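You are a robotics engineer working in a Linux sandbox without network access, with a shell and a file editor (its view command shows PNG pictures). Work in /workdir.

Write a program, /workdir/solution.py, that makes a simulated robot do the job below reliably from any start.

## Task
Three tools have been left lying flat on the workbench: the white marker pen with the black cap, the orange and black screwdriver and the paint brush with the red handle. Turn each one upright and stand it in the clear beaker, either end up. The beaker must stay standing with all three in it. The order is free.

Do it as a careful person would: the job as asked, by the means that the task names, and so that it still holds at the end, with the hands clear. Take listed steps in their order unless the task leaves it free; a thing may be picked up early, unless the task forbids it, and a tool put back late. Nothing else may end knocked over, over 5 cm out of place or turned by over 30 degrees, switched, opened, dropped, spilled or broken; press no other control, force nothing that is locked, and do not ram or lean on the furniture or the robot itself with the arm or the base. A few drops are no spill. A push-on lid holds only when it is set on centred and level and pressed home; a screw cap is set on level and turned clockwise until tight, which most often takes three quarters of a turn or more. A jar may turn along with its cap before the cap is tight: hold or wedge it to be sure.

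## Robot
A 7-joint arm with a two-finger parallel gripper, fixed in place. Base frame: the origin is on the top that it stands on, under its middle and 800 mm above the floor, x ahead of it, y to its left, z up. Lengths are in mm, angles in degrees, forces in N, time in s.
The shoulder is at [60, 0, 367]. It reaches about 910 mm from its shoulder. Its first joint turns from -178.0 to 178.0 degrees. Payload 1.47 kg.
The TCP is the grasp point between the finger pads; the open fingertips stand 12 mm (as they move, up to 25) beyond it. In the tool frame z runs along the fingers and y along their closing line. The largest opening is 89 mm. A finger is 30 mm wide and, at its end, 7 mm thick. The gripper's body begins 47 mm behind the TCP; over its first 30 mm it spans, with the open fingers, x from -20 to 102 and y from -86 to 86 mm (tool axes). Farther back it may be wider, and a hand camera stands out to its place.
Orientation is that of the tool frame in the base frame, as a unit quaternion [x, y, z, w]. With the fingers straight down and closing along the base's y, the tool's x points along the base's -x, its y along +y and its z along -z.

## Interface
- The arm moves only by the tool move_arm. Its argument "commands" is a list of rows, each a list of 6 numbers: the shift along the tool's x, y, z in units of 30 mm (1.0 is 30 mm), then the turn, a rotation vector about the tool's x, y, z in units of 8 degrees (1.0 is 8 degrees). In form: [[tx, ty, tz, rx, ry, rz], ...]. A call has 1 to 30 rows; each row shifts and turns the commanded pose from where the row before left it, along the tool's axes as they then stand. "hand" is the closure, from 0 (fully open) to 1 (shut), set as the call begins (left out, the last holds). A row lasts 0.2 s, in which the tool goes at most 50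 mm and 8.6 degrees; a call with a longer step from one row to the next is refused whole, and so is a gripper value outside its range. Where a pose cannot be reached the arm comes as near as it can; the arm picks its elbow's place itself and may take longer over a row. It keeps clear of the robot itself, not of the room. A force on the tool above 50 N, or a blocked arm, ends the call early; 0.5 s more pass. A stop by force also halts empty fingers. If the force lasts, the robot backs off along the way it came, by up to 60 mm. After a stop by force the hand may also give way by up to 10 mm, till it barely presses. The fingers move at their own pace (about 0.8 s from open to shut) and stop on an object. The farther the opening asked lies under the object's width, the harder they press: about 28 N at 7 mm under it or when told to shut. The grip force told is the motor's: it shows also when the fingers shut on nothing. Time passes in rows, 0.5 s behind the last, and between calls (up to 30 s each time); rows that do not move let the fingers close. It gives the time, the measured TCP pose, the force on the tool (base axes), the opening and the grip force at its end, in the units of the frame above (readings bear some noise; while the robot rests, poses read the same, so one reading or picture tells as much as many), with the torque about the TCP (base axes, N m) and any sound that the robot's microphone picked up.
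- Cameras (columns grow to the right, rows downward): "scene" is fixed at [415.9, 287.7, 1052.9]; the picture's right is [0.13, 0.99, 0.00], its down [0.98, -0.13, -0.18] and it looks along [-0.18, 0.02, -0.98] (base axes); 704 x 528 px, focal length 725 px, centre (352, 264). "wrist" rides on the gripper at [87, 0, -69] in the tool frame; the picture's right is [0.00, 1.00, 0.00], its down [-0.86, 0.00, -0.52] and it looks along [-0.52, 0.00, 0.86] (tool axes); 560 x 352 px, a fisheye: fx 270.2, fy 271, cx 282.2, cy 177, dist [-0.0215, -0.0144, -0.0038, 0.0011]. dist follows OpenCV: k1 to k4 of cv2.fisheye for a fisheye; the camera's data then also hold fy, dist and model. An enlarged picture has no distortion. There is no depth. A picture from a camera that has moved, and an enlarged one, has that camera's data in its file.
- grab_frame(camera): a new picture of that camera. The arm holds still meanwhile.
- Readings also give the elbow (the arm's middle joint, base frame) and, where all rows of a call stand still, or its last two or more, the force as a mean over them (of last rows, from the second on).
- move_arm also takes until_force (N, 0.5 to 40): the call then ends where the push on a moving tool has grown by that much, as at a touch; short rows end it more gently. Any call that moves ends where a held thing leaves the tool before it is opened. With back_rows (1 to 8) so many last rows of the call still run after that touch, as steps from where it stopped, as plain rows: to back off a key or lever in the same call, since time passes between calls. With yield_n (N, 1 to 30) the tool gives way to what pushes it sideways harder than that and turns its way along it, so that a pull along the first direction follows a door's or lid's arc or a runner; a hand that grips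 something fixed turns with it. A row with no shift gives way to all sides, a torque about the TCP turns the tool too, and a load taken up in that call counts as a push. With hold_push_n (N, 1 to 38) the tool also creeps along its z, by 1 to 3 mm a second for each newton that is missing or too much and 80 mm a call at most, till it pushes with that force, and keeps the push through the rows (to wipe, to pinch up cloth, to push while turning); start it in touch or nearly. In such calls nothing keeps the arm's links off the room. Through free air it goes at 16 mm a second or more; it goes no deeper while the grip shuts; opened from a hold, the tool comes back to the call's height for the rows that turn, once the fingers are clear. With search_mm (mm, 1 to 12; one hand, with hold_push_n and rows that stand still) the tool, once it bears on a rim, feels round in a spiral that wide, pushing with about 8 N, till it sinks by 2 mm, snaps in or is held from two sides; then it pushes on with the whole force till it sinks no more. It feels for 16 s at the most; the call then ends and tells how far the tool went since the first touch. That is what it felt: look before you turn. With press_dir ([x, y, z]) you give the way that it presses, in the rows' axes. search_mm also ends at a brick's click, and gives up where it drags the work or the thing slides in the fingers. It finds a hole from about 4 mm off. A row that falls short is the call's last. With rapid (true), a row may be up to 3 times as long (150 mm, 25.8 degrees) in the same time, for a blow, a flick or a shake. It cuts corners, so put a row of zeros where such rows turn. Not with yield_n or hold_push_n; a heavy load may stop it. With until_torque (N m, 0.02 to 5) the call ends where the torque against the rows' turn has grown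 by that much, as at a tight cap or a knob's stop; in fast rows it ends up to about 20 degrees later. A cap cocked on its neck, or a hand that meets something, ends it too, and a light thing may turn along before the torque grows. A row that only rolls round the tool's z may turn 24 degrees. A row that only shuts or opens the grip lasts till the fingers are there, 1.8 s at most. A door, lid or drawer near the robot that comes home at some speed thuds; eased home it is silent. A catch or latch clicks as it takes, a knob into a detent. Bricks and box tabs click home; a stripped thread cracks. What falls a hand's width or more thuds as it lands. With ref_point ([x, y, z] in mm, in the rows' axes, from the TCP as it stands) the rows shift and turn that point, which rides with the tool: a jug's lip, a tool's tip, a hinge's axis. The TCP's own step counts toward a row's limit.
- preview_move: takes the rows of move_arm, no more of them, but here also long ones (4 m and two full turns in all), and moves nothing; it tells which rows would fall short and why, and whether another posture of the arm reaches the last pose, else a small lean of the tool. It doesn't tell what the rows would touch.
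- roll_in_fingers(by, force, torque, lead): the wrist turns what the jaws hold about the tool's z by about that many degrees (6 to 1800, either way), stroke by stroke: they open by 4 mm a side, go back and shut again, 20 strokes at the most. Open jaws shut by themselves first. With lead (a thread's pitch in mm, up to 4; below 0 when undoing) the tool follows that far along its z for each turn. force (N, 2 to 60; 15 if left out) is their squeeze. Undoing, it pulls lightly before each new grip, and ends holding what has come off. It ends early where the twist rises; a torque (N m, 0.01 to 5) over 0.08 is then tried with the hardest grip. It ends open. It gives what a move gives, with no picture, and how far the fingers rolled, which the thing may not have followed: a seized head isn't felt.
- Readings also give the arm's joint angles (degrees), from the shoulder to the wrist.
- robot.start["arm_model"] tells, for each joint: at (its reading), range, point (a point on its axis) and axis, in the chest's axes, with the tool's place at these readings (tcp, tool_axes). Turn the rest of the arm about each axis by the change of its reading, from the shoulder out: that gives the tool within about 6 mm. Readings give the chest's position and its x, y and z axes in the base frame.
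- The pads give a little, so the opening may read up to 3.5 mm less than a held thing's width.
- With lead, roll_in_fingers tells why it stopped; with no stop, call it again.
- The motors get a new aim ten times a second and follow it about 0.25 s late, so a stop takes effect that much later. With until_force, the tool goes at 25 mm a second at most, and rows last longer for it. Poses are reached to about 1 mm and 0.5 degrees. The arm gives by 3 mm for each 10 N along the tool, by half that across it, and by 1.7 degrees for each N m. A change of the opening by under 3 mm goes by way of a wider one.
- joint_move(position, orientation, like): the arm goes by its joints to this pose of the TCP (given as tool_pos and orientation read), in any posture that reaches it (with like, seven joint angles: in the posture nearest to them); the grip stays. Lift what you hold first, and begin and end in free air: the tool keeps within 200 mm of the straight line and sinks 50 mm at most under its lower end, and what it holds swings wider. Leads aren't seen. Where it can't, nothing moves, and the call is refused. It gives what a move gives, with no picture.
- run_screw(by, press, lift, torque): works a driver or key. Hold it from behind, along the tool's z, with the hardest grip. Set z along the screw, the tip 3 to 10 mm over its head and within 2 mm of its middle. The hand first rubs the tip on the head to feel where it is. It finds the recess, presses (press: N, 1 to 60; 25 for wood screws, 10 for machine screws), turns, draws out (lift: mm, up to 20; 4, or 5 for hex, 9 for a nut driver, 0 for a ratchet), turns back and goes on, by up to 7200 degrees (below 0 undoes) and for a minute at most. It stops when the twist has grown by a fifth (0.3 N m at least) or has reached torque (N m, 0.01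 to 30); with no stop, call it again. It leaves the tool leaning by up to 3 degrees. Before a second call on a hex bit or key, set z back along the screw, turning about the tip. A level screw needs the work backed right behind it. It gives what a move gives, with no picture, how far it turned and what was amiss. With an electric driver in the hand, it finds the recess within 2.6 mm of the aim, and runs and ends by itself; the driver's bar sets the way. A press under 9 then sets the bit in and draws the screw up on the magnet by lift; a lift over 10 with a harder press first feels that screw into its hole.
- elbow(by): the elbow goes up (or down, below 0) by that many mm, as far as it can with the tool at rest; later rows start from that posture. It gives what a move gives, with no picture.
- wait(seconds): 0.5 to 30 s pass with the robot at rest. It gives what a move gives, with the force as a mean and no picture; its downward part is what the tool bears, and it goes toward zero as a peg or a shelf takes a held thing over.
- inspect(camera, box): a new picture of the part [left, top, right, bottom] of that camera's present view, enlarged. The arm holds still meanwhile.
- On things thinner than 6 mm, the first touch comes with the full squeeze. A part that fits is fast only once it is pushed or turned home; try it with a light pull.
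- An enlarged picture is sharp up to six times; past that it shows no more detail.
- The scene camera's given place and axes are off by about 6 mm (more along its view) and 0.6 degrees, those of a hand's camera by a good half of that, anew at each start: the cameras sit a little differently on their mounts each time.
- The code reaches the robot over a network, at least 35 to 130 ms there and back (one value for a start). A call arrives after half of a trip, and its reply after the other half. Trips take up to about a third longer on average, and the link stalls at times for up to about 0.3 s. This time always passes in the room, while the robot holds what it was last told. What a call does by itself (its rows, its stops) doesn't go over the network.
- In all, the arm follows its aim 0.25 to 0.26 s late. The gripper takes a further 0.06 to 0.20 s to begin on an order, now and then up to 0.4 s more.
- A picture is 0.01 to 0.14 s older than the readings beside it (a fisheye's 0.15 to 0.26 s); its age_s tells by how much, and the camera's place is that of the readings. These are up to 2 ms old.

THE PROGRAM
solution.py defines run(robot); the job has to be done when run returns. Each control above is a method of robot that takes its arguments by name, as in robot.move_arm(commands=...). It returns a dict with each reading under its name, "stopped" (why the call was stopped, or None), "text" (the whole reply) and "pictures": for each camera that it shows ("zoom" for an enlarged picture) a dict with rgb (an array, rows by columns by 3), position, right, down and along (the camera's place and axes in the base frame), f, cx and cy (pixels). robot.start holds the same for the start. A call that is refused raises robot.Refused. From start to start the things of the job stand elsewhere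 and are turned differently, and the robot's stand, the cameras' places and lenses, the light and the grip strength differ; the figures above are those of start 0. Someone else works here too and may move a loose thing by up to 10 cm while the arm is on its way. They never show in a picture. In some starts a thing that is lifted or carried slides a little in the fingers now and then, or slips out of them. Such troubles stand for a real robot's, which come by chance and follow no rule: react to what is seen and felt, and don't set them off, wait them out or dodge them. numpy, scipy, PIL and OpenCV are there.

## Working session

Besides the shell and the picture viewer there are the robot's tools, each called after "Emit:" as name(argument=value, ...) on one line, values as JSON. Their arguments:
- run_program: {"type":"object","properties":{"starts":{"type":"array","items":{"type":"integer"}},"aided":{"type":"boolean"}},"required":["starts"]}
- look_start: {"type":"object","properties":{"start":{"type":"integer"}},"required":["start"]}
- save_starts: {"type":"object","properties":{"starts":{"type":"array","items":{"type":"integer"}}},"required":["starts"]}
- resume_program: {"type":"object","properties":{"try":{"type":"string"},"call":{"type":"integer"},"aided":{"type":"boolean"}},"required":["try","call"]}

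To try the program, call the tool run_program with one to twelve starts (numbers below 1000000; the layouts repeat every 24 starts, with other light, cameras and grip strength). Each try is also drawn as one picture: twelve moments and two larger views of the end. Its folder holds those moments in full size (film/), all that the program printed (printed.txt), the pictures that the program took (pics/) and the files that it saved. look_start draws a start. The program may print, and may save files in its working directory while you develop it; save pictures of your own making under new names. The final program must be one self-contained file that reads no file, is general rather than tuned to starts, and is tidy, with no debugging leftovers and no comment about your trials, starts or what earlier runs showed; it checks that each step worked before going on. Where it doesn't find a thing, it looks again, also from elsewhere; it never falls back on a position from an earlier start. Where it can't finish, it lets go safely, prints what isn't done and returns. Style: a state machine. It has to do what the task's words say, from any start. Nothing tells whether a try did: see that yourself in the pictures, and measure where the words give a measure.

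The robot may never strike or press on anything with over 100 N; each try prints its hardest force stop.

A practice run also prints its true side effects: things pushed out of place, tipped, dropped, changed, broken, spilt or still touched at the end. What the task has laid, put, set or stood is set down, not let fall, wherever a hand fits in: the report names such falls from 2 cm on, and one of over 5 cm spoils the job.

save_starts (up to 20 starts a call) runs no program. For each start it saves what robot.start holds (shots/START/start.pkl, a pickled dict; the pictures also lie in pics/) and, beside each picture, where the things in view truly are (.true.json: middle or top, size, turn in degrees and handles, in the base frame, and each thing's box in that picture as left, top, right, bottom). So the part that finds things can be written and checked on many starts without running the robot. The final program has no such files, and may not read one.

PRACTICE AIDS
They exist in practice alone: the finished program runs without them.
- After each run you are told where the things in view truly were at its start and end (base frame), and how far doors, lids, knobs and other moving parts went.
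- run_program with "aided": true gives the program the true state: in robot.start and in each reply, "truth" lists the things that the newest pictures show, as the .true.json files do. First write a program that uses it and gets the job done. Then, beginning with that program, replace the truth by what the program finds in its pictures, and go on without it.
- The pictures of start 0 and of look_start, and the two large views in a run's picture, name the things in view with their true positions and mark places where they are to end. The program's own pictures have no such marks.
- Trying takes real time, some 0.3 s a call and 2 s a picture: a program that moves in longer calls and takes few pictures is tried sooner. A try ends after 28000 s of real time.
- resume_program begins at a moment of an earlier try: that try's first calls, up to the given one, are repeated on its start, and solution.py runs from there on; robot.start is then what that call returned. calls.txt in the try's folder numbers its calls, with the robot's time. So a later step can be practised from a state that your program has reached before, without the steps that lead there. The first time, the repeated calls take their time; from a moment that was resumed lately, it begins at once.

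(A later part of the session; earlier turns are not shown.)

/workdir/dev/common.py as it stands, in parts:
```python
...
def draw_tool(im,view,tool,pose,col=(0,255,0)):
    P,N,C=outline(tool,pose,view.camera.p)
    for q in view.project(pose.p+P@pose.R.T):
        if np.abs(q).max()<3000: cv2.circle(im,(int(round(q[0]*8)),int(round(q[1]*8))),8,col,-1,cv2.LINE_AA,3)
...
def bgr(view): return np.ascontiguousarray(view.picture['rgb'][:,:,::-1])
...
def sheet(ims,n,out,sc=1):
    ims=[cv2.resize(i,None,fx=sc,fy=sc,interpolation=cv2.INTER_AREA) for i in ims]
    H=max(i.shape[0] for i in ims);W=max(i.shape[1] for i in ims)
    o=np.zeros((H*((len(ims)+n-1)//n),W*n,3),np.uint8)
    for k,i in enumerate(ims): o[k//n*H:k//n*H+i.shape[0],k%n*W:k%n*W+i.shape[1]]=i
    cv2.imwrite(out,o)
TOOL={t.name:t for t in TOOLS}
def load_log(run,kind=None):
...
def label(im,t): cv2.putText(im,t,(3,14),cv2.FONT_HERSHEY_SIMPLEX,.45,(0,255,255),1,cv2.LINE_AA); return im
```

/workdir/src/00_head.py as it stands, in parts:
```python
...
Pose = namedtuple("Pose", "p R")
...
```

```bash
cd /workdir; for s in 7 9 10; do echo "=== $s"; grep -v "lying\|== survey\|== choose" runs/009_start$s/trace.txt | cut -c1-190 | awk '!/beaker \[/ || 1' | sed 's/np.float64//g; s/array//g' | tail -n +7 > /tmp/t$s.txt; wc -l /tmp/t$s.txt; done; cat /tmp/t7.txt | head -150
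```

```text
=== 7
166 /tmp/t7.txt
=== 9
87 /tmp/t9.txt
=== 10
100 /tmp/t10.txt
      beaker [389.5 304.3] q 0.58/6 last 0.58 err [ 0.3 -0.9]
   28 #14 == approach screwdriver ((57.0, -12, 0, False), 'RELAY')
   40 #21 == grip screwdriver 
   46 #27 == lay_down screwdriver 
      [stop] #31 move_arm stopped in row 5: the force on the tool changed by as much a F [0.2, 0.0, 0.0] z 31.4 w 33.6
   53 #31 == let_go screwdriver 
      beaker [389.5 304.3] q 0.58/6 last 0.58 err [ 0.3 -0.9]
   58 #36 == approach screwdriver ((136.0, 42, -12, False), '')
   71 #44 == grip screwdriver 
      held q 0.93 grip 143 foot moved [-0.3  0.  -1. ] turn [-0.   1.6 -0.1] err [-0.4  0.2 -3.5] tilt -1.7 (true 1)
   77 #50 == carry screwdriver 
      held q 0.88 grip 143 foot moved [-0.1  1.3 -7. ] turn [-0.  -2.8 -0.3] err [-3.7 -1.1 -0.2] tilt 87.1 (true 95)
      beaker [389.1 304.3] q 0.76/6 last 0.76 err [-0.1 -0.8]
   84 #53 == aim screwdriver ((-30.0), ([ 0.5, -0.3, -0.4,  0.2]), ([ -5. ,   2.9, -12.8,   7.4]), 'room', (14.4))
      held q 0.87 grip 144 foot moved [ 0.1 -0.2 -0.1] turn [ 0.  -0.3  0.1] err [-3.   1.1 -0.2] tilt 89.7 (true 92)
      beaker [389.4 304.6] q 0.66/6 last 0.59 err [ 0.2 -0.5]
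   89 #57 == insert screwdriver 
      held q 0.88 grip 144 foot moved [-0.  -0.4  1.5] turn [0.  0.8 0.2] err [-3.3  0.3  0.2] tilt 88.9 (true 92)
      beaker [389.2 304.3] q 0.57/6 last 0.57 err [-0.  -0.9]
   98 #61 == release screwdriver 
      [stop] #63 move_arm stopped in row 9: the force on the tool changed by as much a F [-0.3, -0.2, 0.6] z 148.0 w 6.0
  106 #66 == check screwdriver 
      beaker [390.2 303.9] q 0.59/6 last 0.57 err [ 1.1 -1.2]
      beaker [390.2 304.3] q 0.68/6 last 0.68 err [ 1.1 -0.9]
      standing screwdriver q 0.89 foot [-7.3  3.1  4.2] mouth [15.6 -9.6] was [-5.9  3.6] [-13.3   8.3] err [-3.5  1.1  1. ] tilt 73.7 (true 109)
      beaker [389.1 304.5] q 0.31/6 last 0.31 err [-0.1 -0.7]
  116 #74 == approach marker pen ((118.0, 42, 0, False), '')
  127 #81 == grip marker pen 
      held q 0.79 grip 125 foot moved [0.8 0.2 0.6] turn [ 0.  -0.3 -0.1] err [0.2 0.3 0.5] tilt 0.1 (true 0)
  134 #88 == carry marker pen 
      held q 0.84 grip 124 foot moved [ 1.9 -1.4  0.9] turn [ 0.  -0.8  0.7] err [-0.5  2.4  2.4] tilt 89.0 (true 90)
      beaker [390.2 303.7] q 0.64/6 last 0.60 err [ 1.  -1.5]
      standing screwdriver q 0.91 foot [-6.8  3.4  5.1] mouth [15.4 -8. ] was [-7.3  3.1] [15.6 -9.6] err [-3.5  2.2  2.2] tilt 74.2 (true 109)
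  141 #91 == aim marker pen ((112.5), ([ 1.5, 24.9, -1.6, 18.4]), ([-1.9, 21.3,  5.5, 20.7]), 'room', (-2.0))
      held q 0.82 grip 122 foot moved [ 5.8 -1.  15.9] turn [-0.1  5.4  0.4] err [-5.8  9.5  8.3] tilt 80.9 (true 84)
      beaker [388.9 303.9] q 0.51/6 last 0.51 err [-0.3 -1.3]
  148 #97 == insert marker pen 
      [stop] #99 move_arm stopped in row 10: the force on the tool changed by as much  F [0.0, 0.2, -0.4] z 162.3 w 16.8
      [stop] #100 move_arm stopped in row 4: the force on the tool changed by as much a F [-0.6, 0.1, -0.4] z 159.9 w 16.8
      held q 0.75 grip 116 foot moved [ 9.3 -1.8 38.2] turn [ 0.1 20.1  0.7] err [-11.1  20.7  12.7] tilt 66.5 (true 85)
      beaker None q 0.38/6 last 0.26 
!!!! The marker pen has not reached the beaker's floor.
  157 #102 == withdraw marker pen 
  162 #104 == carry marker pen 
      held q 0.91 grip 108 foot moved [  6.7   1.  -51.8] turn [  0.1 -27.6  -0.5] err [-6.3  8.   0.1] tilt 62.9 (true 66)
      beaker [399.1 296.2] q 0.52/6 last 0.42 err [  6.1 -32.8]
      standing screwdriver q 0.96 foot [-4.7 17.   3. ] mouth [ 4.6 16.7] was [-6.8  3.4] [15.4 -8. ] err [-3.   4.9  3.4] tilt 84.1 (true 109)
  164 #107 == aim marker pen ((150.0), ([  0. , -15.2,   0. , -15.2]), ([-20.6,  -6. , -19.9,   8. ]), 'room', (7.2))
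      held q 0.76 grip 120 foot moved [ 5.   1.5 17.3] turn [-0.1 10.2 -0.7] err [-11.6   5.1   8.7] tilt 80.2 (true 87)
      beaker None q 0.30/6 last 0.08 
  170 #110 == withdraw marker pen 
  172 #112 == carry marker pen 
      held q 0.79 grip 115 foot moved [ -3.1   0.9 -18.8] turn [ 0.  -8.8 -0.3] err [ 0.5 -6.7  2.5] tilt 81.2 (true 83)
      beaker [394.1 328.7] q 0.64/6 last 0.07 err [ 1.1 -0.3]
  183 #116 == carry marker pen 
      held q 0.81 grip 121 foot moved [-0.2 -0.2  0.1] turn [-0.   0.1  0.3] err [ 1.6 -5.6  3.5] tilt 89.9 (true 88)
      beaker [394.1 328.4] q 0.74/6 last 0.74 err [ 1.1 -0.6]
      standing screwdriver q 0.81 foot [-4.   1.7  7.8] mouth [  8.9 -19.9] was [-4.7 17. ] [ 4.6 16.7] err [-2.8 -3.1  4.6] tilt 73.7 (true 109)
  186 #119 == withdraw marker pen 
  188 #121 == put_back marker pen 
  188 #121 == lay_down marker pen 
      [stop] #125 move_arm stopped in row 5: the force on the tool changed by as much a F [1.4, 0.9, -0.2] z 29.9 w 16.8
  198 #125 == let_go marker pen 
      beaker [392.4 329.4] q 0.35/6 last 0.35 err [-0.6  0.4]
  207 #131 == approach marker pen ((118.0, 42, 0, False), '')
  220 #138 == grip marker pen 
      held q 0.85 grip 125 foot moved [ 0.1  0.6 -0.3] turn [ 0.   0.4 -0.9] err [ 1.2  0.3 -0.3] tilt -0.6 (true 0)
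  227 #146 == carry marker pen 
      held q 0.82 grip 124 foot moved [ 1.9 -1.2  0.8] turn [-0.  -1.1  0.9] err [-0.9  1.6  1.5] tilt 88.5 (true 89)
      beaker [394.1 327.4] q 0.66/6 last 0.64 err [ 1.1 -1.6]
      standing screwdriver q 0.88 foot [-4.6  8.1  6.8] mouth [  9.5 -10.6] was [-4.   1.7] [  8.9 -19.9] err [-2.2  5.8  4.2] tilt 74.9 (true 109)
  234 #149 == aim marker pen ((135.0), ([-20.2, -12.1, -19. ,  -9.5]), ([-19.2,  -9.6, -14.7, -15.5]), 'room', (-0.9))
      held q 0.88 grip 123 foot moved [ 1.2 -0.5  1.9] turn [-0.  -0.8  0.3] err [-3.7  2.8  2.9] tilt 87.9 (true 89)
      beaker [392.9 328.4] q 0.70/6 last 0.70 err [-0.1 -0.6]
  241 #155 == insert marker pen 
      [stop] #157 move_arm stopped in row 9: the force on the tool changed by as much a F [-0.5, 0.9, -0.7] z 171.5 w 16.8
      [stop] #158 move_arm stopped in row 5: the force on the tool changed by as much a F [0.2, 0.3, 0.1] z 168.3 w 16.8
      held q 0.78 grip 122 foot moved [2.3 0.  2.1] turn [ 0.  -0.5  0. ] err [-5.7  5.1  5.3] tilt 88.0 (true 88)
      beaker [396.9 321.7] q 0.61/6 last 0.55 err [-0.1 -1.2]
!!!! The marker pen has not reached the beaker's floor.
  250 #160 == withdraw marker pen 
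  255 #162 == carry marker pen 
      held q 0.93 grip 120 foot moved [-0.3 -0.5 -0.4] turn [-0.  -1.   0.3] err [-7.6  3.5  5.1] tilt 88.7 (true 88)
      beaker [397.6 321.5] q 0.60/6 last 0.60 err [ 0.6 -1.4]
      standing screwdriver q 0.88 foot [-3.3  4.9  4.8] mouth [ 11.7 -10.9] was [-4.6  8.1] [  9.5 -10.6] err [-3.6  3.4  2.8] tilt 76.2 (true 109)
  257 #165 == aim marker pen ((165.0), ([-22.1,  -9.9, -17.9,  -4.3]), ([-20.8,  -5. , -17.9, -11.8]), 'room', (-1.3))
      held q 0.80 grip 120 foot moved [-0.8  0.3 -0. ] turn [-0.   0.4 -0.4] err [-7.6  1.6  5.2] tilt 85.7 (true 84)
      beaker [396.6 322.4] q 0.60/6 last 0.59 err [-0.4 -0.5]
  264 #171 == insert marker pen 
      [stop] #173 move_arm stopped in row 11: the force on the tool changed by as much  F [1.3, -0.5, 0.6] z 165.8 w 16.8
      [stop] #174 move_arm stopped in row 8: the force on the tool changed by as much a F [-0.1, -1.0, 0.3] z 158.3 w 16.8
      held q 0.79 grip 121 foot moved [ 1.  -0.7  1.4] turn [-0.  -0.4  0.5] err [-9.5  2.2  5.7] tilt 85.3 (true 84)
      beaker [402.9 319.6] q 0.73/6 last 0.73 err [ 0.9 -1.2]
!!!! The marker pen has not reached the beaker's floor.
  273 #176 == withdraw marker pen 
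  278 #178 == carry marker pen 
      held q 0.84 grip 120 foot moved [ 0.3  0.1 -0.4] turn [-0.  -0.5 -0.1] err [-10.    1.3   5.9] tilt 89.6 (true 87)
      beaker [403.  319.3] q 0.67/6 last 0.67 err [ 1.  -1.5]
      standing screwdriver q 0.85 foot [-1.7  5.9  5.2] mouth [11.3 -9.7] was [-3.3  4.9] [ 11.7 -10.9] err [-5.7  3.3  3.6] tilt 77.0 (true 108)
  280 #181 == aim marker pen ((157.5), ([-21.1,  -9.3, -17.8,  -8. ]), ([-19.6,  -8.7, -15.4, -14.9]), 'room', (-0.3))
      held q 0.78 grip 120 foot moved [0.3 0.3 0.1] turn [-0.   0.1 -0.1] err [-9.6  2.6  6.4] tilt 87.9 (true 85)
      beaker [402.1 319.6] q 0.63/6 last 0.63 err [ 0.1 -1.2]
  286 #187 == insert marker pen 
      [stop] #189 move_arm stopped in row 20: the force on the tool changed by as much  F [0.7, 0.1, 1.2] z 130.1 w 16.8
      [stop] #190 move_arm stopped in row 1: the force on the tool changed by as much a F [-0.2, -0.4, 1.0] z 130.1 w 16.8
      held q 0.78 grip 119 foot moved [-0.6 -0.   0.5] turn [-0.   0.3  0.1] err [-8.8  3.1  5.5] tilt 87.5 (true 85)
      beaker [406.9 320. ] q 0.55/6 last 0.54 err [-0.1 -0.7]
  297 #192 == release marker pen 
      [stop] #194 move_arm stopped in row 2: the force on the tool changed by as much a F [0.0, 0.2, 1.0] z 130.4 w 16.8
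  304 #197 == check marker pen 
      beaker [411.  321.1] q 0.44/6 last 0.42 err [-0.1 -1.6]
      beaker [411.9 322.3] q 0.50/6 last 0.50 err [ 0.9 -0.4]
      standing marker pen q 0.66 foot [-16.9 -13.4   4.9] mouth [ -6.5 -21.7] was [-18.4  -8.3] [-14.9 -14.7] err [-0.  -0.8 -0.4] tilt 81.5 (true 80)
      standing screwdriver q 0.71 foot [-2.1  5.8  4.4] mouth [ 15.1 -10.1] was [-1.7  5.9] [11.3 -9.7] err [-2.6  2.5  1. ] tilt 75.3 (true 108)
      beaker [409.9 322.6] q 0.31/6 last 0.31 err [-1.1 -0.1]
  316 #206 == approach paint brush ((79.0, 12, 0, True), 'RELAY')
  328 #213 == grip paint brush 
  331 #215 == let_go paint brush 
      beaker [410.  322.6] q 0.31/6 last 0.31 err [-1.1 -0.1]
  341 #220 == approach paint brush ((79.0, 12, 0, True), 'RELAY')
  353 #227 == grip paint brush 
  356 #231 == let_go paint brush 
      beaker [410.  322.6] q 0.31/6 last 0.31 err [-1.1 -0.1]
  365 #236 == approach paint brush ((79.0, 12, 0, True), 'RELAY')
  376 #243 == grip paint brush 
  380 #247 == let_go paint brush 
      beaker [409.9 322.6] q 0.31/6 last 0.31 err [-1.1 -0.1]
  388 #252 == approach paint brush ((79.0, 12, -7, True), 'RELAY')
  400 #259 == grip paint brush 
  406 #265 == lay_down paint brush 
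      [stop] #269 move_arm stopped in row 5: the force on the tool changed by as much a F [-0.3, -1.3, 0.5] z 33.8 w 23.5
  416 #269 == let_go paint brush 
      beaker [409.9 322.6] q 0.32/6 last 0.31 err [-1.1 -0.1]
  426 #275 == approach paint brush ((147.0, 42, 0, False), '')
  436 #282 == grip paint brush 
      held q 1.00 grip 152 foot moved [ 0.4 -0.  -1.4] turn [-0.  -0.3  0.3] err [ 0.3 -0.5 -0.1] tilt 0.1 (true 1)
  444 #290 == carry paint brush 
      held q 1.00 grip 151 foot moved [-0.5 -1.9 -2. ] turn [-0.  -0.6  0.3] err [-0.  -1.1 -0.3] tilt 89.7 (true 89)
      beaker [411.2 320.9] q 0.62/6 last 0.62 err [ 0.2 -1.8]
      standing marker pen q 0.72 foot [-19.1 -10.6   6.4] mouth [ -6.9 -21.3] was [-16.9 -13.4] [ -6.5 -21.7] err [-0.5 -0.8  0.6] tilt 79.4 (true 80)
      standing screwdriver q 0.85 foot [-1.5  6.9  5.3] mouth [13.  -8.7] was [-2.1  5.8] [ 15.1 -10.1] err [-4.7  2.9  2.4] tilt 76.4 (true 108)
  452 #293 == aim paint brush ((157.5), ([-22.8,  11.1, -14.1,   5.1]), ([-22.8,  11.1, -14.1,   5.1]), 'room', (-3.5))
      held q 1.00 grip 152 foot moved [ 0.  -0.2  1. ] turn [ 0.   0.6 -0.1] err [ 0.5 -1.2 -0. ] tilt 82.9 (true 83)
      beaker [410.5 321.2] q 0.56/6 last 0.56 err [-0.5 -1.6]
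  457 #297 == insert paint brush 
      held q 0.96 grip 152 foot moved [ 0.1  0.3 -0.8] turn [-0.  -0.2 -0.1] err [ 0.6 -1.1 -0.7] tilt 83.4 (true 83)
      beaker [411.1 321.5] q 0.73/6 last 0.71 err [ 0.1 -1.2]
  466 #301 == release paint brush 
      [stop] #303 move_arm stopped in row 10: the force on the tool changed by as much  F [-0.3, -0.3, 0.0] z 153.6 w 50.5
  474 #306 == check paint brush 
```

```bash
cd /workdir; cat > dev/t_show.py <<'E'
exec(open('/workdir/dev/common.py').read())
kind,name=sys.argv[1:3]; ims=[]
for run in sys.argv[3:]:
    for e in load_log(run,kind):
        if not e['tool'].startswith(name): continue
        v=e['views'][0]; im=bgr(v)
        if e['result']: draw_tool(im,v,TOOL[e['tool']],Pose(*e['result']))
        ims.append(label(im[:430,170:390].copy(),v.file[9:15]+v.file[-13:-9]))
sheet(ims[:24],8,'dev/t.png',.95)
E
python dev/t_show.py held marker runs/009_start11 runs/009_start7 runs/009_start5
```

```text
(no output)
```

View /workdir/dev/t.png

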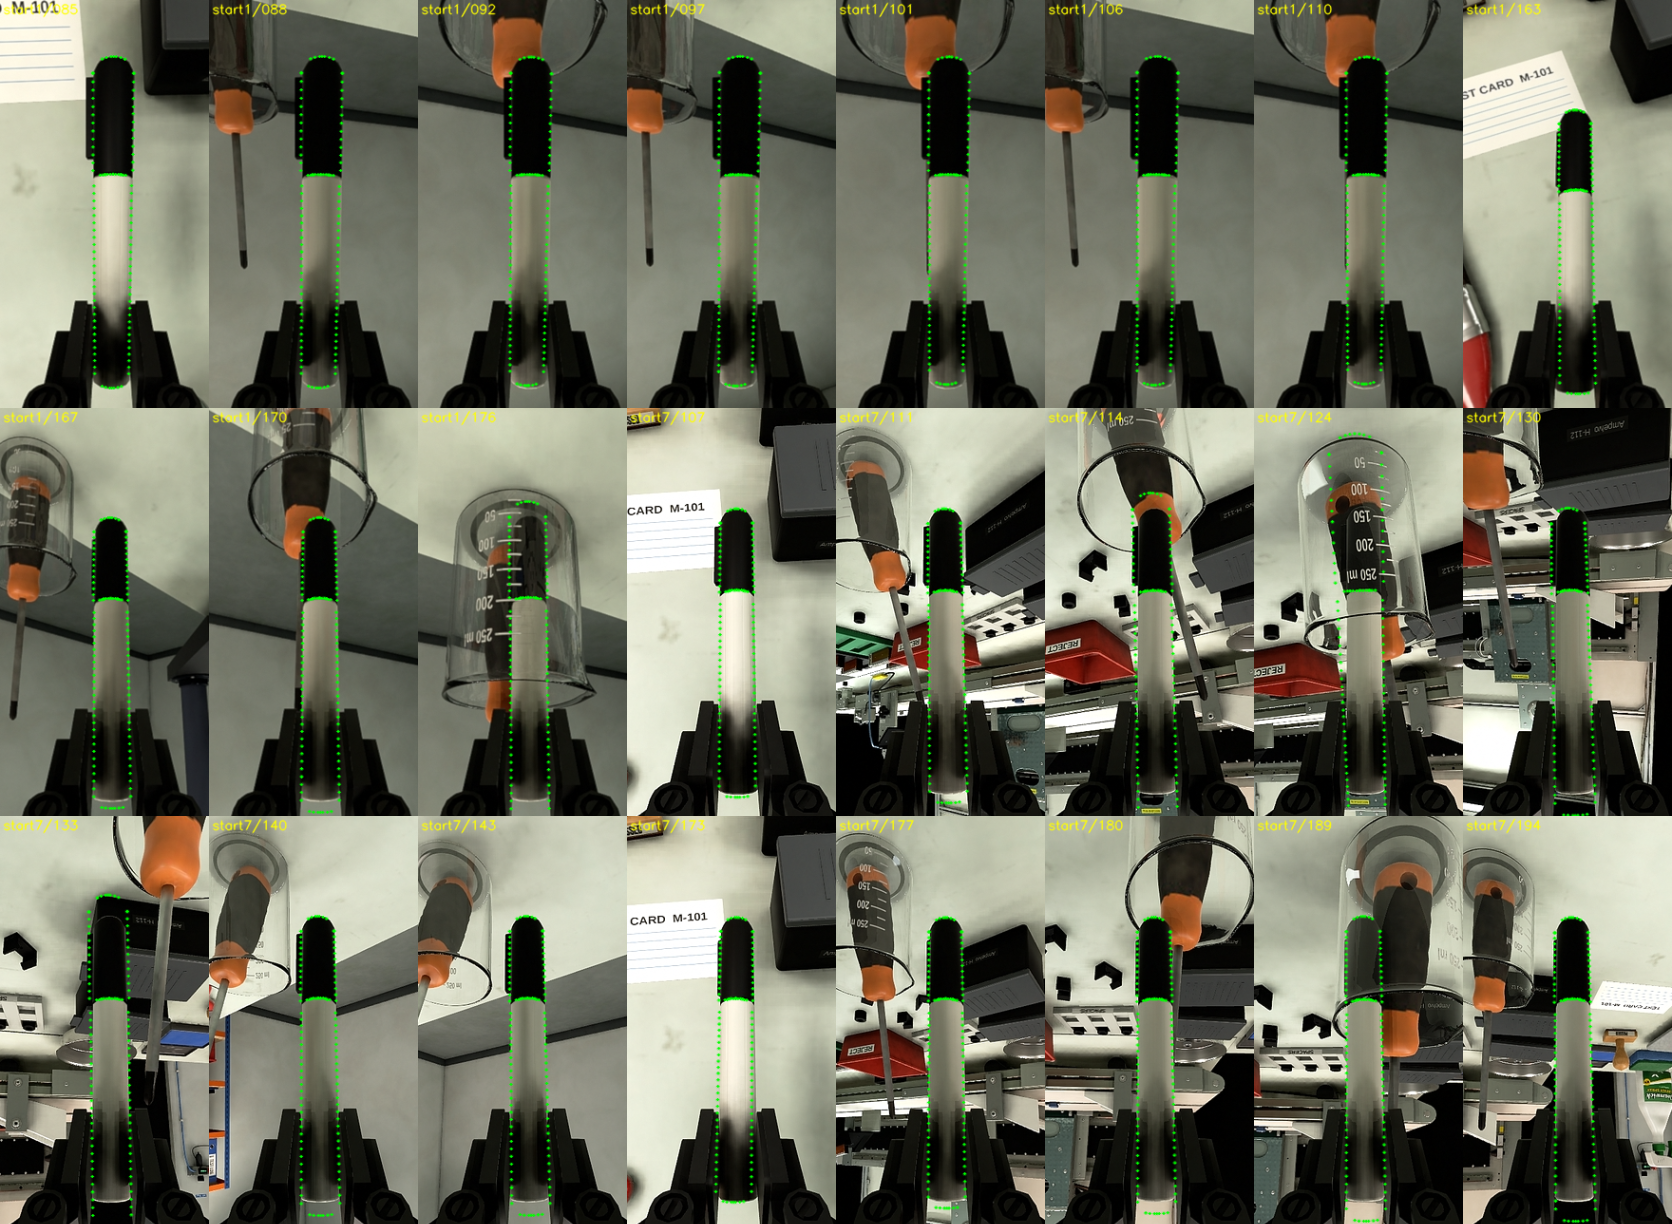

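```bash
cd /workdir; for s in 9 10; do echo == $s; grep -v "beaker \[" /tmp/t$s.txt | cut -c1-230; done; grep -h "stop\]" runs/009_*/trace.txt | grep -v "as much"
```

```text
== 9
   29 #15 == approach screwdriver ((136.0, 25, -19, False), '')
   42 #23 == grip screwdriver 
      [stop] #28 move_arm stopped in row 2: the held thing left the tool; the commanded pose is now the measured one F [-0.2, 0.8, -0.1] z 45.5 w 0.0
!!!! The screwdriver has slipped out of the fingers.
   47 #28 == after_drop screwdriver 
   55 #33 == approach screwdriver ((136.0, 25, -19, False), '')
   69 #41 == grip screwdriver 
   72 #43 == let_go screwdriver 
   80 #49 == approach screwdriver ((136.0, 25, 19, False), '')
   91 #56 == grip screwdriver 
      held q 0.90 grip 140 foot moved [ 18.2  -5.3 -73.3] turn [ -0.  -29.2   2. ] err [-1.3 -0.6 -1.6] tilt 28.1 (true 41)
   98 #64 == carry screwdriver 
      held q 0.78 grip 152 foot moved [  1.1  -1.2 -23.5] turn [-0.  -9.   0.5] err [-3.1  0.7  0.5] tilt 81.1 (true 101)
  104 #67 == aim screwdriver ((-22.5), ([ 0.5, -0.3, -0.4,  0.2]), ([ -5.4,   2.2, -13.7,   5.7]), 'room', (14.4))
      held q 0.81 grip 157 foot moved [ 0.9  0.6 -0.1] turn [-0.  -0.3 -0.1] err [-2.2  1.3  0.7] tilt 89.5 (true 92)
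  110 #73 == insert screwdriver 
      held q 0.79 grip 156 foot moved [-1.   0.2  0.9] turn [ 0.   1.  -0.2] err [-2.6  1.6 -0.1] tilt 88.4 (true 92)
  120 #77 == release screwdriver 
      [stop] #79 move_arm stopped in row 8: the force on the tool changed by as much a F [-0.4, -0.1, 0.0] z 160.8 w 6.2
  128 #82 == check screwdriver 
      standing screwdriver q 0.84 foot [-5.3  1.7  2.5] mouth [-3.9  1.7] was [-5.5  2.8] [-14.    5.8] err [-2.9  1.2  1.5] tilt 89.1 (true 93)
  139 #91 == approach marker pen ((72.0, 0, 7, False), 'RELAY')
  153 #98 == grip marker pen 
  160 #104 == lay_down marker pen 
      [stop] #108 move_arm stopped in row 6: the force on the tool changed by as much a F [0.1, -0.2, 0.7] z 29.1 w 16.8
  170 #108 == let_go marker pen 
  178 #113 == approach marker pen ((118.0, 42, 0, False), '')
  189 #120 == grip marker pen 
      held q 0.74 grip 125 foot moved [-0.7 -0.4 -0.1] turn [0.  0.3 0.7] err [-0.1  0.1 -1.4] tilt -0.1 (true 0)
  196 #128 == carry marker pen 
      held q 0.84 grip 125 foot moved [-1.3  0.2 -0.3] turn [-0.  -0.9 -0.5] err [ 0.6 -0.3  1. ] tilt 89.0 (true 89)
      standing screwdriver q 0.86 foot [-4.   0.6  4.4] mouth [-3.3 -1.4] was [-5.3  1.7] [-3.9  1.7] err [-2.  -2.4  3.4] tilt 88.7 (true 93)
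  203 #131 == aim marker pen ((315.0), ([21.7,  3.7, 21.5,  3.5]), ([21.1,  3.4, 21.1, -4. ]), 'room', (0.5))
      held q 0.80 grip 127 foot moved [ 0.6 -0.4  1. ] turn [-0.  -0.4 -0. ] err [ 1.1 -1.3  1.4] tilt 89.0 (true 90)
  210 #137 == insert marker pen 
      held q 0.69 grip 126 foot moved [ 0.7 -0.3  3.1] turn [ 0.  -0.1  0.4] err [ 4.1 -3.8  3.5] tilt 89.4 (true 89)
  219 #141 == release marker pen 
      [stop] #143 move_arm stopped in row 3: the force on the tool changed by as much a F [1.1, -0.2, 0.3] z 131.6 w 16.9
  226 #146 == check marker pen 
      standing marker pen q 0.66 foot [18.9  6.   4.3] mouth [20.2  5.5] was [21.   3.6] [21. -4.] err [-0.5  0.3  0.7] tilt 89.1 (true 90)
      standing screwdriver q 0.69 foot [-5.1  2.7  2. ] mouth [-5.8  3.6] was [-4.   0.6] [-3.3 -1.4] err [-5.4  2.5  1. ] tilt 89.3 (true 93)
  239 #155 == approach paint brush ((147.0, 0, 0, False), 'RELAY')
  249 #162 == grip paint brush 
  256 #168 == lay_down paint brush 
  264 #172 == let_go paint brush 
  272 #177 == approach paint brush ((147.0, 42, 0, False), '')
  284 #184 == grip paint brush 
      held q 1.00 grip 152 foot moved [-0.3 -0.7  0.5] turn [-0.   0.1  0.1] err [-0.7  0.6  0.8] tilt -0.3 (true 1)
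  291 #190 == carry paint brush 
      held q 1.00 grip 152 foot moved [ 0.2  1.5 -2.7] turn [-0.  -0.7 -0.1] err [-1.1  0.3 -0.3] tilt 89.1 (true 90)
      standing marker pen q 0.82 foot [16.9  4.3  4.1] mouth [19.4  6.3] was [18.9  6. ] [20.2  5.5] err [-1.1  0.6  0.6] tilt 87.9 (true 90)
      standing screwdriver q 0.77 foot [-4.2  1.5  3.2] mouth [-5.8  0.2] was [-5.1  2.7] [-5.8  3.6] err [-5.1 -1.5  2.1] tilt 88.7 (true 93)
  299 #194 == aim paint brush ((300.0), ([ 10.1, -18.6,  10.8, -18.4]), ([ 10.1, -18.6,  10.8, -18.4]), 'room', (-0.3))
      held q 1.00 grip 152 foot moved [ 0.3 -0.2  0. ] turn [-0.  -0.1  0. ] err [-1.  -0.  -0.2] tilt 89.4 (true 90)
  306 #200 == insert paint brush 
      held q 0.94 grip 152 foot moved [-0.1 -0.5 -1. ] turn [ 0.  -0.4  0.1] err [-0.6 -0.1 -0.3] tilt 89.2 (true 90)
  316 #204 == release paint brush 
      [stop] #206 move_arm stopped in row 11: the force on the tool changed by as much  F [0.0, 0.3, 0.8] z 151.9 w 51.1
  324 #209 == check paint brush 
      standing paint brush q 0.56 foot [ 11.4 -16.9  -0.9] mouth [ 10.6 -16.6] was [ 10.8 -18.9] [ 11.5 -18.8] err [-1.9  2.  -0.9] tilt 89.5 (true 89)
      standing marker pen q 0.61 foot [22.5  9.   4.3] mouth [19.5  7.1] was [16.9  4.3] [19.4  6.3] err [0.6 2.  0.8] tilt 87.7 (true 90)
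      standing screwdriver q 0.73 foot [-4.6  1.8  2.9] mouth [-5.  4.] was [-4.2  1.5] [-5.8  0.2] err [-4.4  2.9  1.9] tilt 88.6 (true 93)
  337 #217 == finish paint brush 
  338 #218 == report paint brush 
== 10
   28 #15 == approach screwdriver ((136.0, 42, -12, False), '')
   40 #23 == grip screwdriver 
      held q 0.93 grip 143 foot moved [-0.6  1.  -1.4] turn [-0.   1.2 -0.2] err [ 0.1 -0.1 -2.4] tilt -1.2 (true 1)
   47 #31 == carry screwdriver 
      held q 0.90 grip 143 foot moved [ 0.  -0.9 -3.9] turn [-0.  -1.4  0.2] err [ 2.9 -1.5  0.9] tilt 88.4 (true 93)
   53 #34 == aim screwdriver ((135.0), ([ 0. , -0.4, -0.2,  0.5]), ([  4.1,  -4.1,  10.5, -10.5]), 'room', (14.2))
      held q 0.78 grip 144 foot moved [0.3 0.  0.4] turn [ 0.  -0.   0.1] err [ 2.1 -1.3  1.2] tilt 89.1 (true 92)
   59 #40 == insert screwdriver 
      held q 0.90 grip 143 foot moved [-0.1  0.4  1.1] turn [ 0.   0.4 -0.1] err [ 1.5 -0.5  0.5] tilt 89.8 (true 92)
   68 #44 == release screwdriver 
      [stop] #46 move_arm stopped in row 8: the force on the tool changed by as much a F [0.6, 0.0, 0.3] z 148.3 w 6.2
   76 #49 == check screwdriver 
      standing screwdriver q 0.90 foot [ 3.4 -4.7  3.4] mouth [ 11.9 -12.7] was [ 4.9 -4. ] [ 10.5 -10.6] err [ 2.6 -2.2  0.6] tilt 82.6 (true 85)
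   86 #58 == approach marker pen ((72.0, 0, 7, False), 'RELAY')
   99 #65 == grip marker pen 
  105 #71 == lay_down marker pen 
      [stop] #74 move_arm stopped in row 8: the held thing left the tool; the commanded pose is now the measured one F [0.1, 0.3, 1.1] z 43.2 w 0.2
!!!! The marker pen has slipped out of the fingers.
  112 #74 == after_drop marker pen 
  120 #78 == approach marker pen ((118.0, 42, 0, False), '')
  132 #85 == grip marker pen 
      held q 0.80 grip 125 foot moved [-0.3 -0.   0.1] turn [ 0.   0.6 -0.5] err [ 2.1 -0.8 -0.8] tilt -0.5 (true 0)
  139 #93 == carry marker pen 
      held q 0.98 grip 125 foot moved [3.2 1.  1. ] turn [-0.  -0.8  0.6] err [-0.2  1.9  2.2] tilt 88.7 (true 89)
      standing screwdriver q 0.86 foot [ 4.  -5.5  2.3] mouth [ 13.7 -14.2] was [ 3.4 -4.7] [ 11.9 -12.7] err [ 3.6 -3.1 -0.8] tilt 81.9 (true 85)
  150 #97 == aim marker pen ((127.5), ([-12.2,  16.1,  -7.7,  11.3]), ([-20.7,  -5.4, -13. , -17. ]), 'room', (2.8))
      held q 0.92 grip 122 foot moved [ 1.4 -0.6  2.5] turn [ 0.  -0.6  0.3] err [-2.7  4.2  3.4] tilt 86.3 (true 85)
  156 #103 == insert marker pen 
      held q 0.76 grip 121 foot moved [ 4.1 -0.6 15.6] turn [0.  6.8 0.3] err [-6.1  9.5  7.8] tilt 79.1 (true 85)
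  165 #107 == release marker pen 
      [stop] #109 move_arm stopped in row 3: the force on the tool changed by as much a F [-0.1, -1.0, 1.8] z 127.9 w 17.0
  176 #112 == check marker pen 
      standing marker pen q 0.74 foot [-10.9   9.3   4.1] mouth [-11.8   9.2] was [-20.   -5.1] [-13.2 -15.9] err [ 0.4 -0.2  0.6] tilt 89.4 (true 90)
      standing screwdriver q 0.79 foot [ 6.1 -6.6  1.7] mouth [ 7.2 -6.7] was [ 4.  -5.5] [ 13.7 -14.2] err [ 4.4 -3.1  0.7] tilt 89.3 (true 93)
  189 #121 == approach paint brush ((147.0, 42, 0, False), '')
  207 #131 == approach paint brush ((147.0, 0, 0, False), 'RELAY')
  220 #138 == grip paint brush 
  226 #142 == lay_down paint brush 
  235 #146 == let_go paint brush 
  243 #152 == approach paint brush ((147.0, 42, 0, False), '')
  254 #159 == grip paint brush 
      held q 0.98 grip 152 foot moved [ -0.8   0.8 -11.3] turn [-0.  -4.   0.2] err [ 0.9 -0.2  0.3] tilt 3.9 (true 4)
  262 #167 == carry paint brush 
      held q 1.00 grip 154 foot moved [-4.3 -1.9 -1.7] turn [-0.  -0.5  0.1] err [ 0.9 -0.2 -0.8] tilt 89.4 (true 90)
      standing marker pen q 0.81 foot [-5.1 16.5  4.1] mouth [-14.7   4.6] was [-10.9   9.3] [-11.8   9.2] err [-2.2 -3.8 -0.5] tilt 80.3 (true 90)
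      standing screwdriver q 0.73 foot [ 5.8 -6.7  2.4] mouth [ 6.9 -7.6] was [ 6.1 -6.6] [ 7.2 -6.7] err [ 2.9 -5.1  1.4] tilt 89.1 (true 93)
  271 #171 == aim paint brush ((202.5), ([22.2,  9.8, 22.6,  9.8]), ([22.2,  9.8, 22.6,  9.8]), 'room', (-3.4))
      held q 0.99 grip 159 foot moved [0.3 0.4 1.3] turn [-0.   0.5 -0.1] err [ 1.1 -0.2 -0.7] tilt 89.4 (true 89)
  275 #174 == withdraw paint brush 
  278 #176 == carry paint brush 
!!!! The arm is held up: no clear way
  278 #176 == after_block paint brush 
  281 #178 == put_back paint brush 
  281 #178 == lay_down paint brush 
      [stop] #182 move_arm stopped in row 5: the force on the tool changed by as much a F [0.7, 0.7, 0.8] z 28.6 w 50.7
  292 #182 == let_go paint brush 
  300 #187 == approach paint brush ((147.0, 42, 0, False), '')
  310 #194 == grip paint brush 
      held q 1.00 grip 152 foot moved [-0.6  1.3  0.4] turn [ 0.   0.2 -0.1] err [ 1.4 -0.2  0.6] tilt -0.4 (true 0)
  318 #202 == carry paint brush 
      held q 1.00 grip 152 foot moved [-0.4 -1.2 -3.4] turn [ 0.  -1.3  0.1] err [0.3 0.2 0.1] tilt 88.7 (true 90)
      standing marker pen q 0.82 foot [-2.6 15.3  3.7] mouth [-1.6 18.5] was [-5.1 16.5] [-14.7   4.6] err [-2.2 -3.1  0.2] tilt 87.9 (true 77)
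      standing screwdriver q 0.84 foot [ 6.3 -7.2  3.7] mouth [14.6  3.2] was [ 5.8 -6.7] [ 6.9 -7.6] err [ 1.4 -4.5  1.6] tilt 81.6 (true 92)
  325 #205 == aim paint brush ((180.0), ([-19.5,   0.4, -19. ,   0.2]), ([-19.5,   0.4, -19. ,   0.2]), 'room', (1.5))
      held q 1.00 grip 153 foot moved [0.1 0.3 1. ] turn [ 0.   0.5 -0. ] err [ 0.9 -0.4 -0.7] tilt 89.2 (true 89)
  331 #211 == insert paint brush 
      held q 1.00 grip 153 foot moved [-0.2 -0.5 -0.5] turn [0.  0.6 0.2] err [ 1.9  0.5 -0.7] tilt 89.3 (true 89)
  341 #215 == release paint brush 
      [stop] #217 move_arm stopped in row 10: the force on the tool changed by as much  F [-0.3, 0.3, 0.4] z 152.6 w 51.3
  348 #220 == check paint brush 
      standing paint brush q 0.44 foot [-18.8   0.8   1.9] mouth [-22.1   3.4] was [-19.4   1. ] [-19.    1.1] err [-1.1  2.3  1.8] tilt 87.4 (true 90)
      standing marker pen q 0.77 foot [-6.8 10.9  4.9] mouth [ 3.2 21.9] was [-2.6 15.3] [-1.6 18.5] err [ 0.5 -0.6 -0.6] tilt 80.5 (true 80)
      standing screwdriver q 0.62 foot [  8.5 -10.1   5.5] mouth [16.5 -2.9] was [ 6.3 -7.2] [14.6  3.2] err [ 3.8 -9.4  3.7] tilt 83.0 (true 92)
  367 #229 == finish paint brush 
  368 #230 == report paint brush 
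      [stop] #74 move_arm stopped in row 8: the held thing left the tool; the commanded pose is now the measured one F [0.1, 0.3, 1.1] z 43.2 w 0.2
      [stop] #28 move_arm stopped in row 2: the held thing left the tool; the commanded pose is now the measured one F [-0.2, 0.8, -0.1] z 45.5 w 0.0
```

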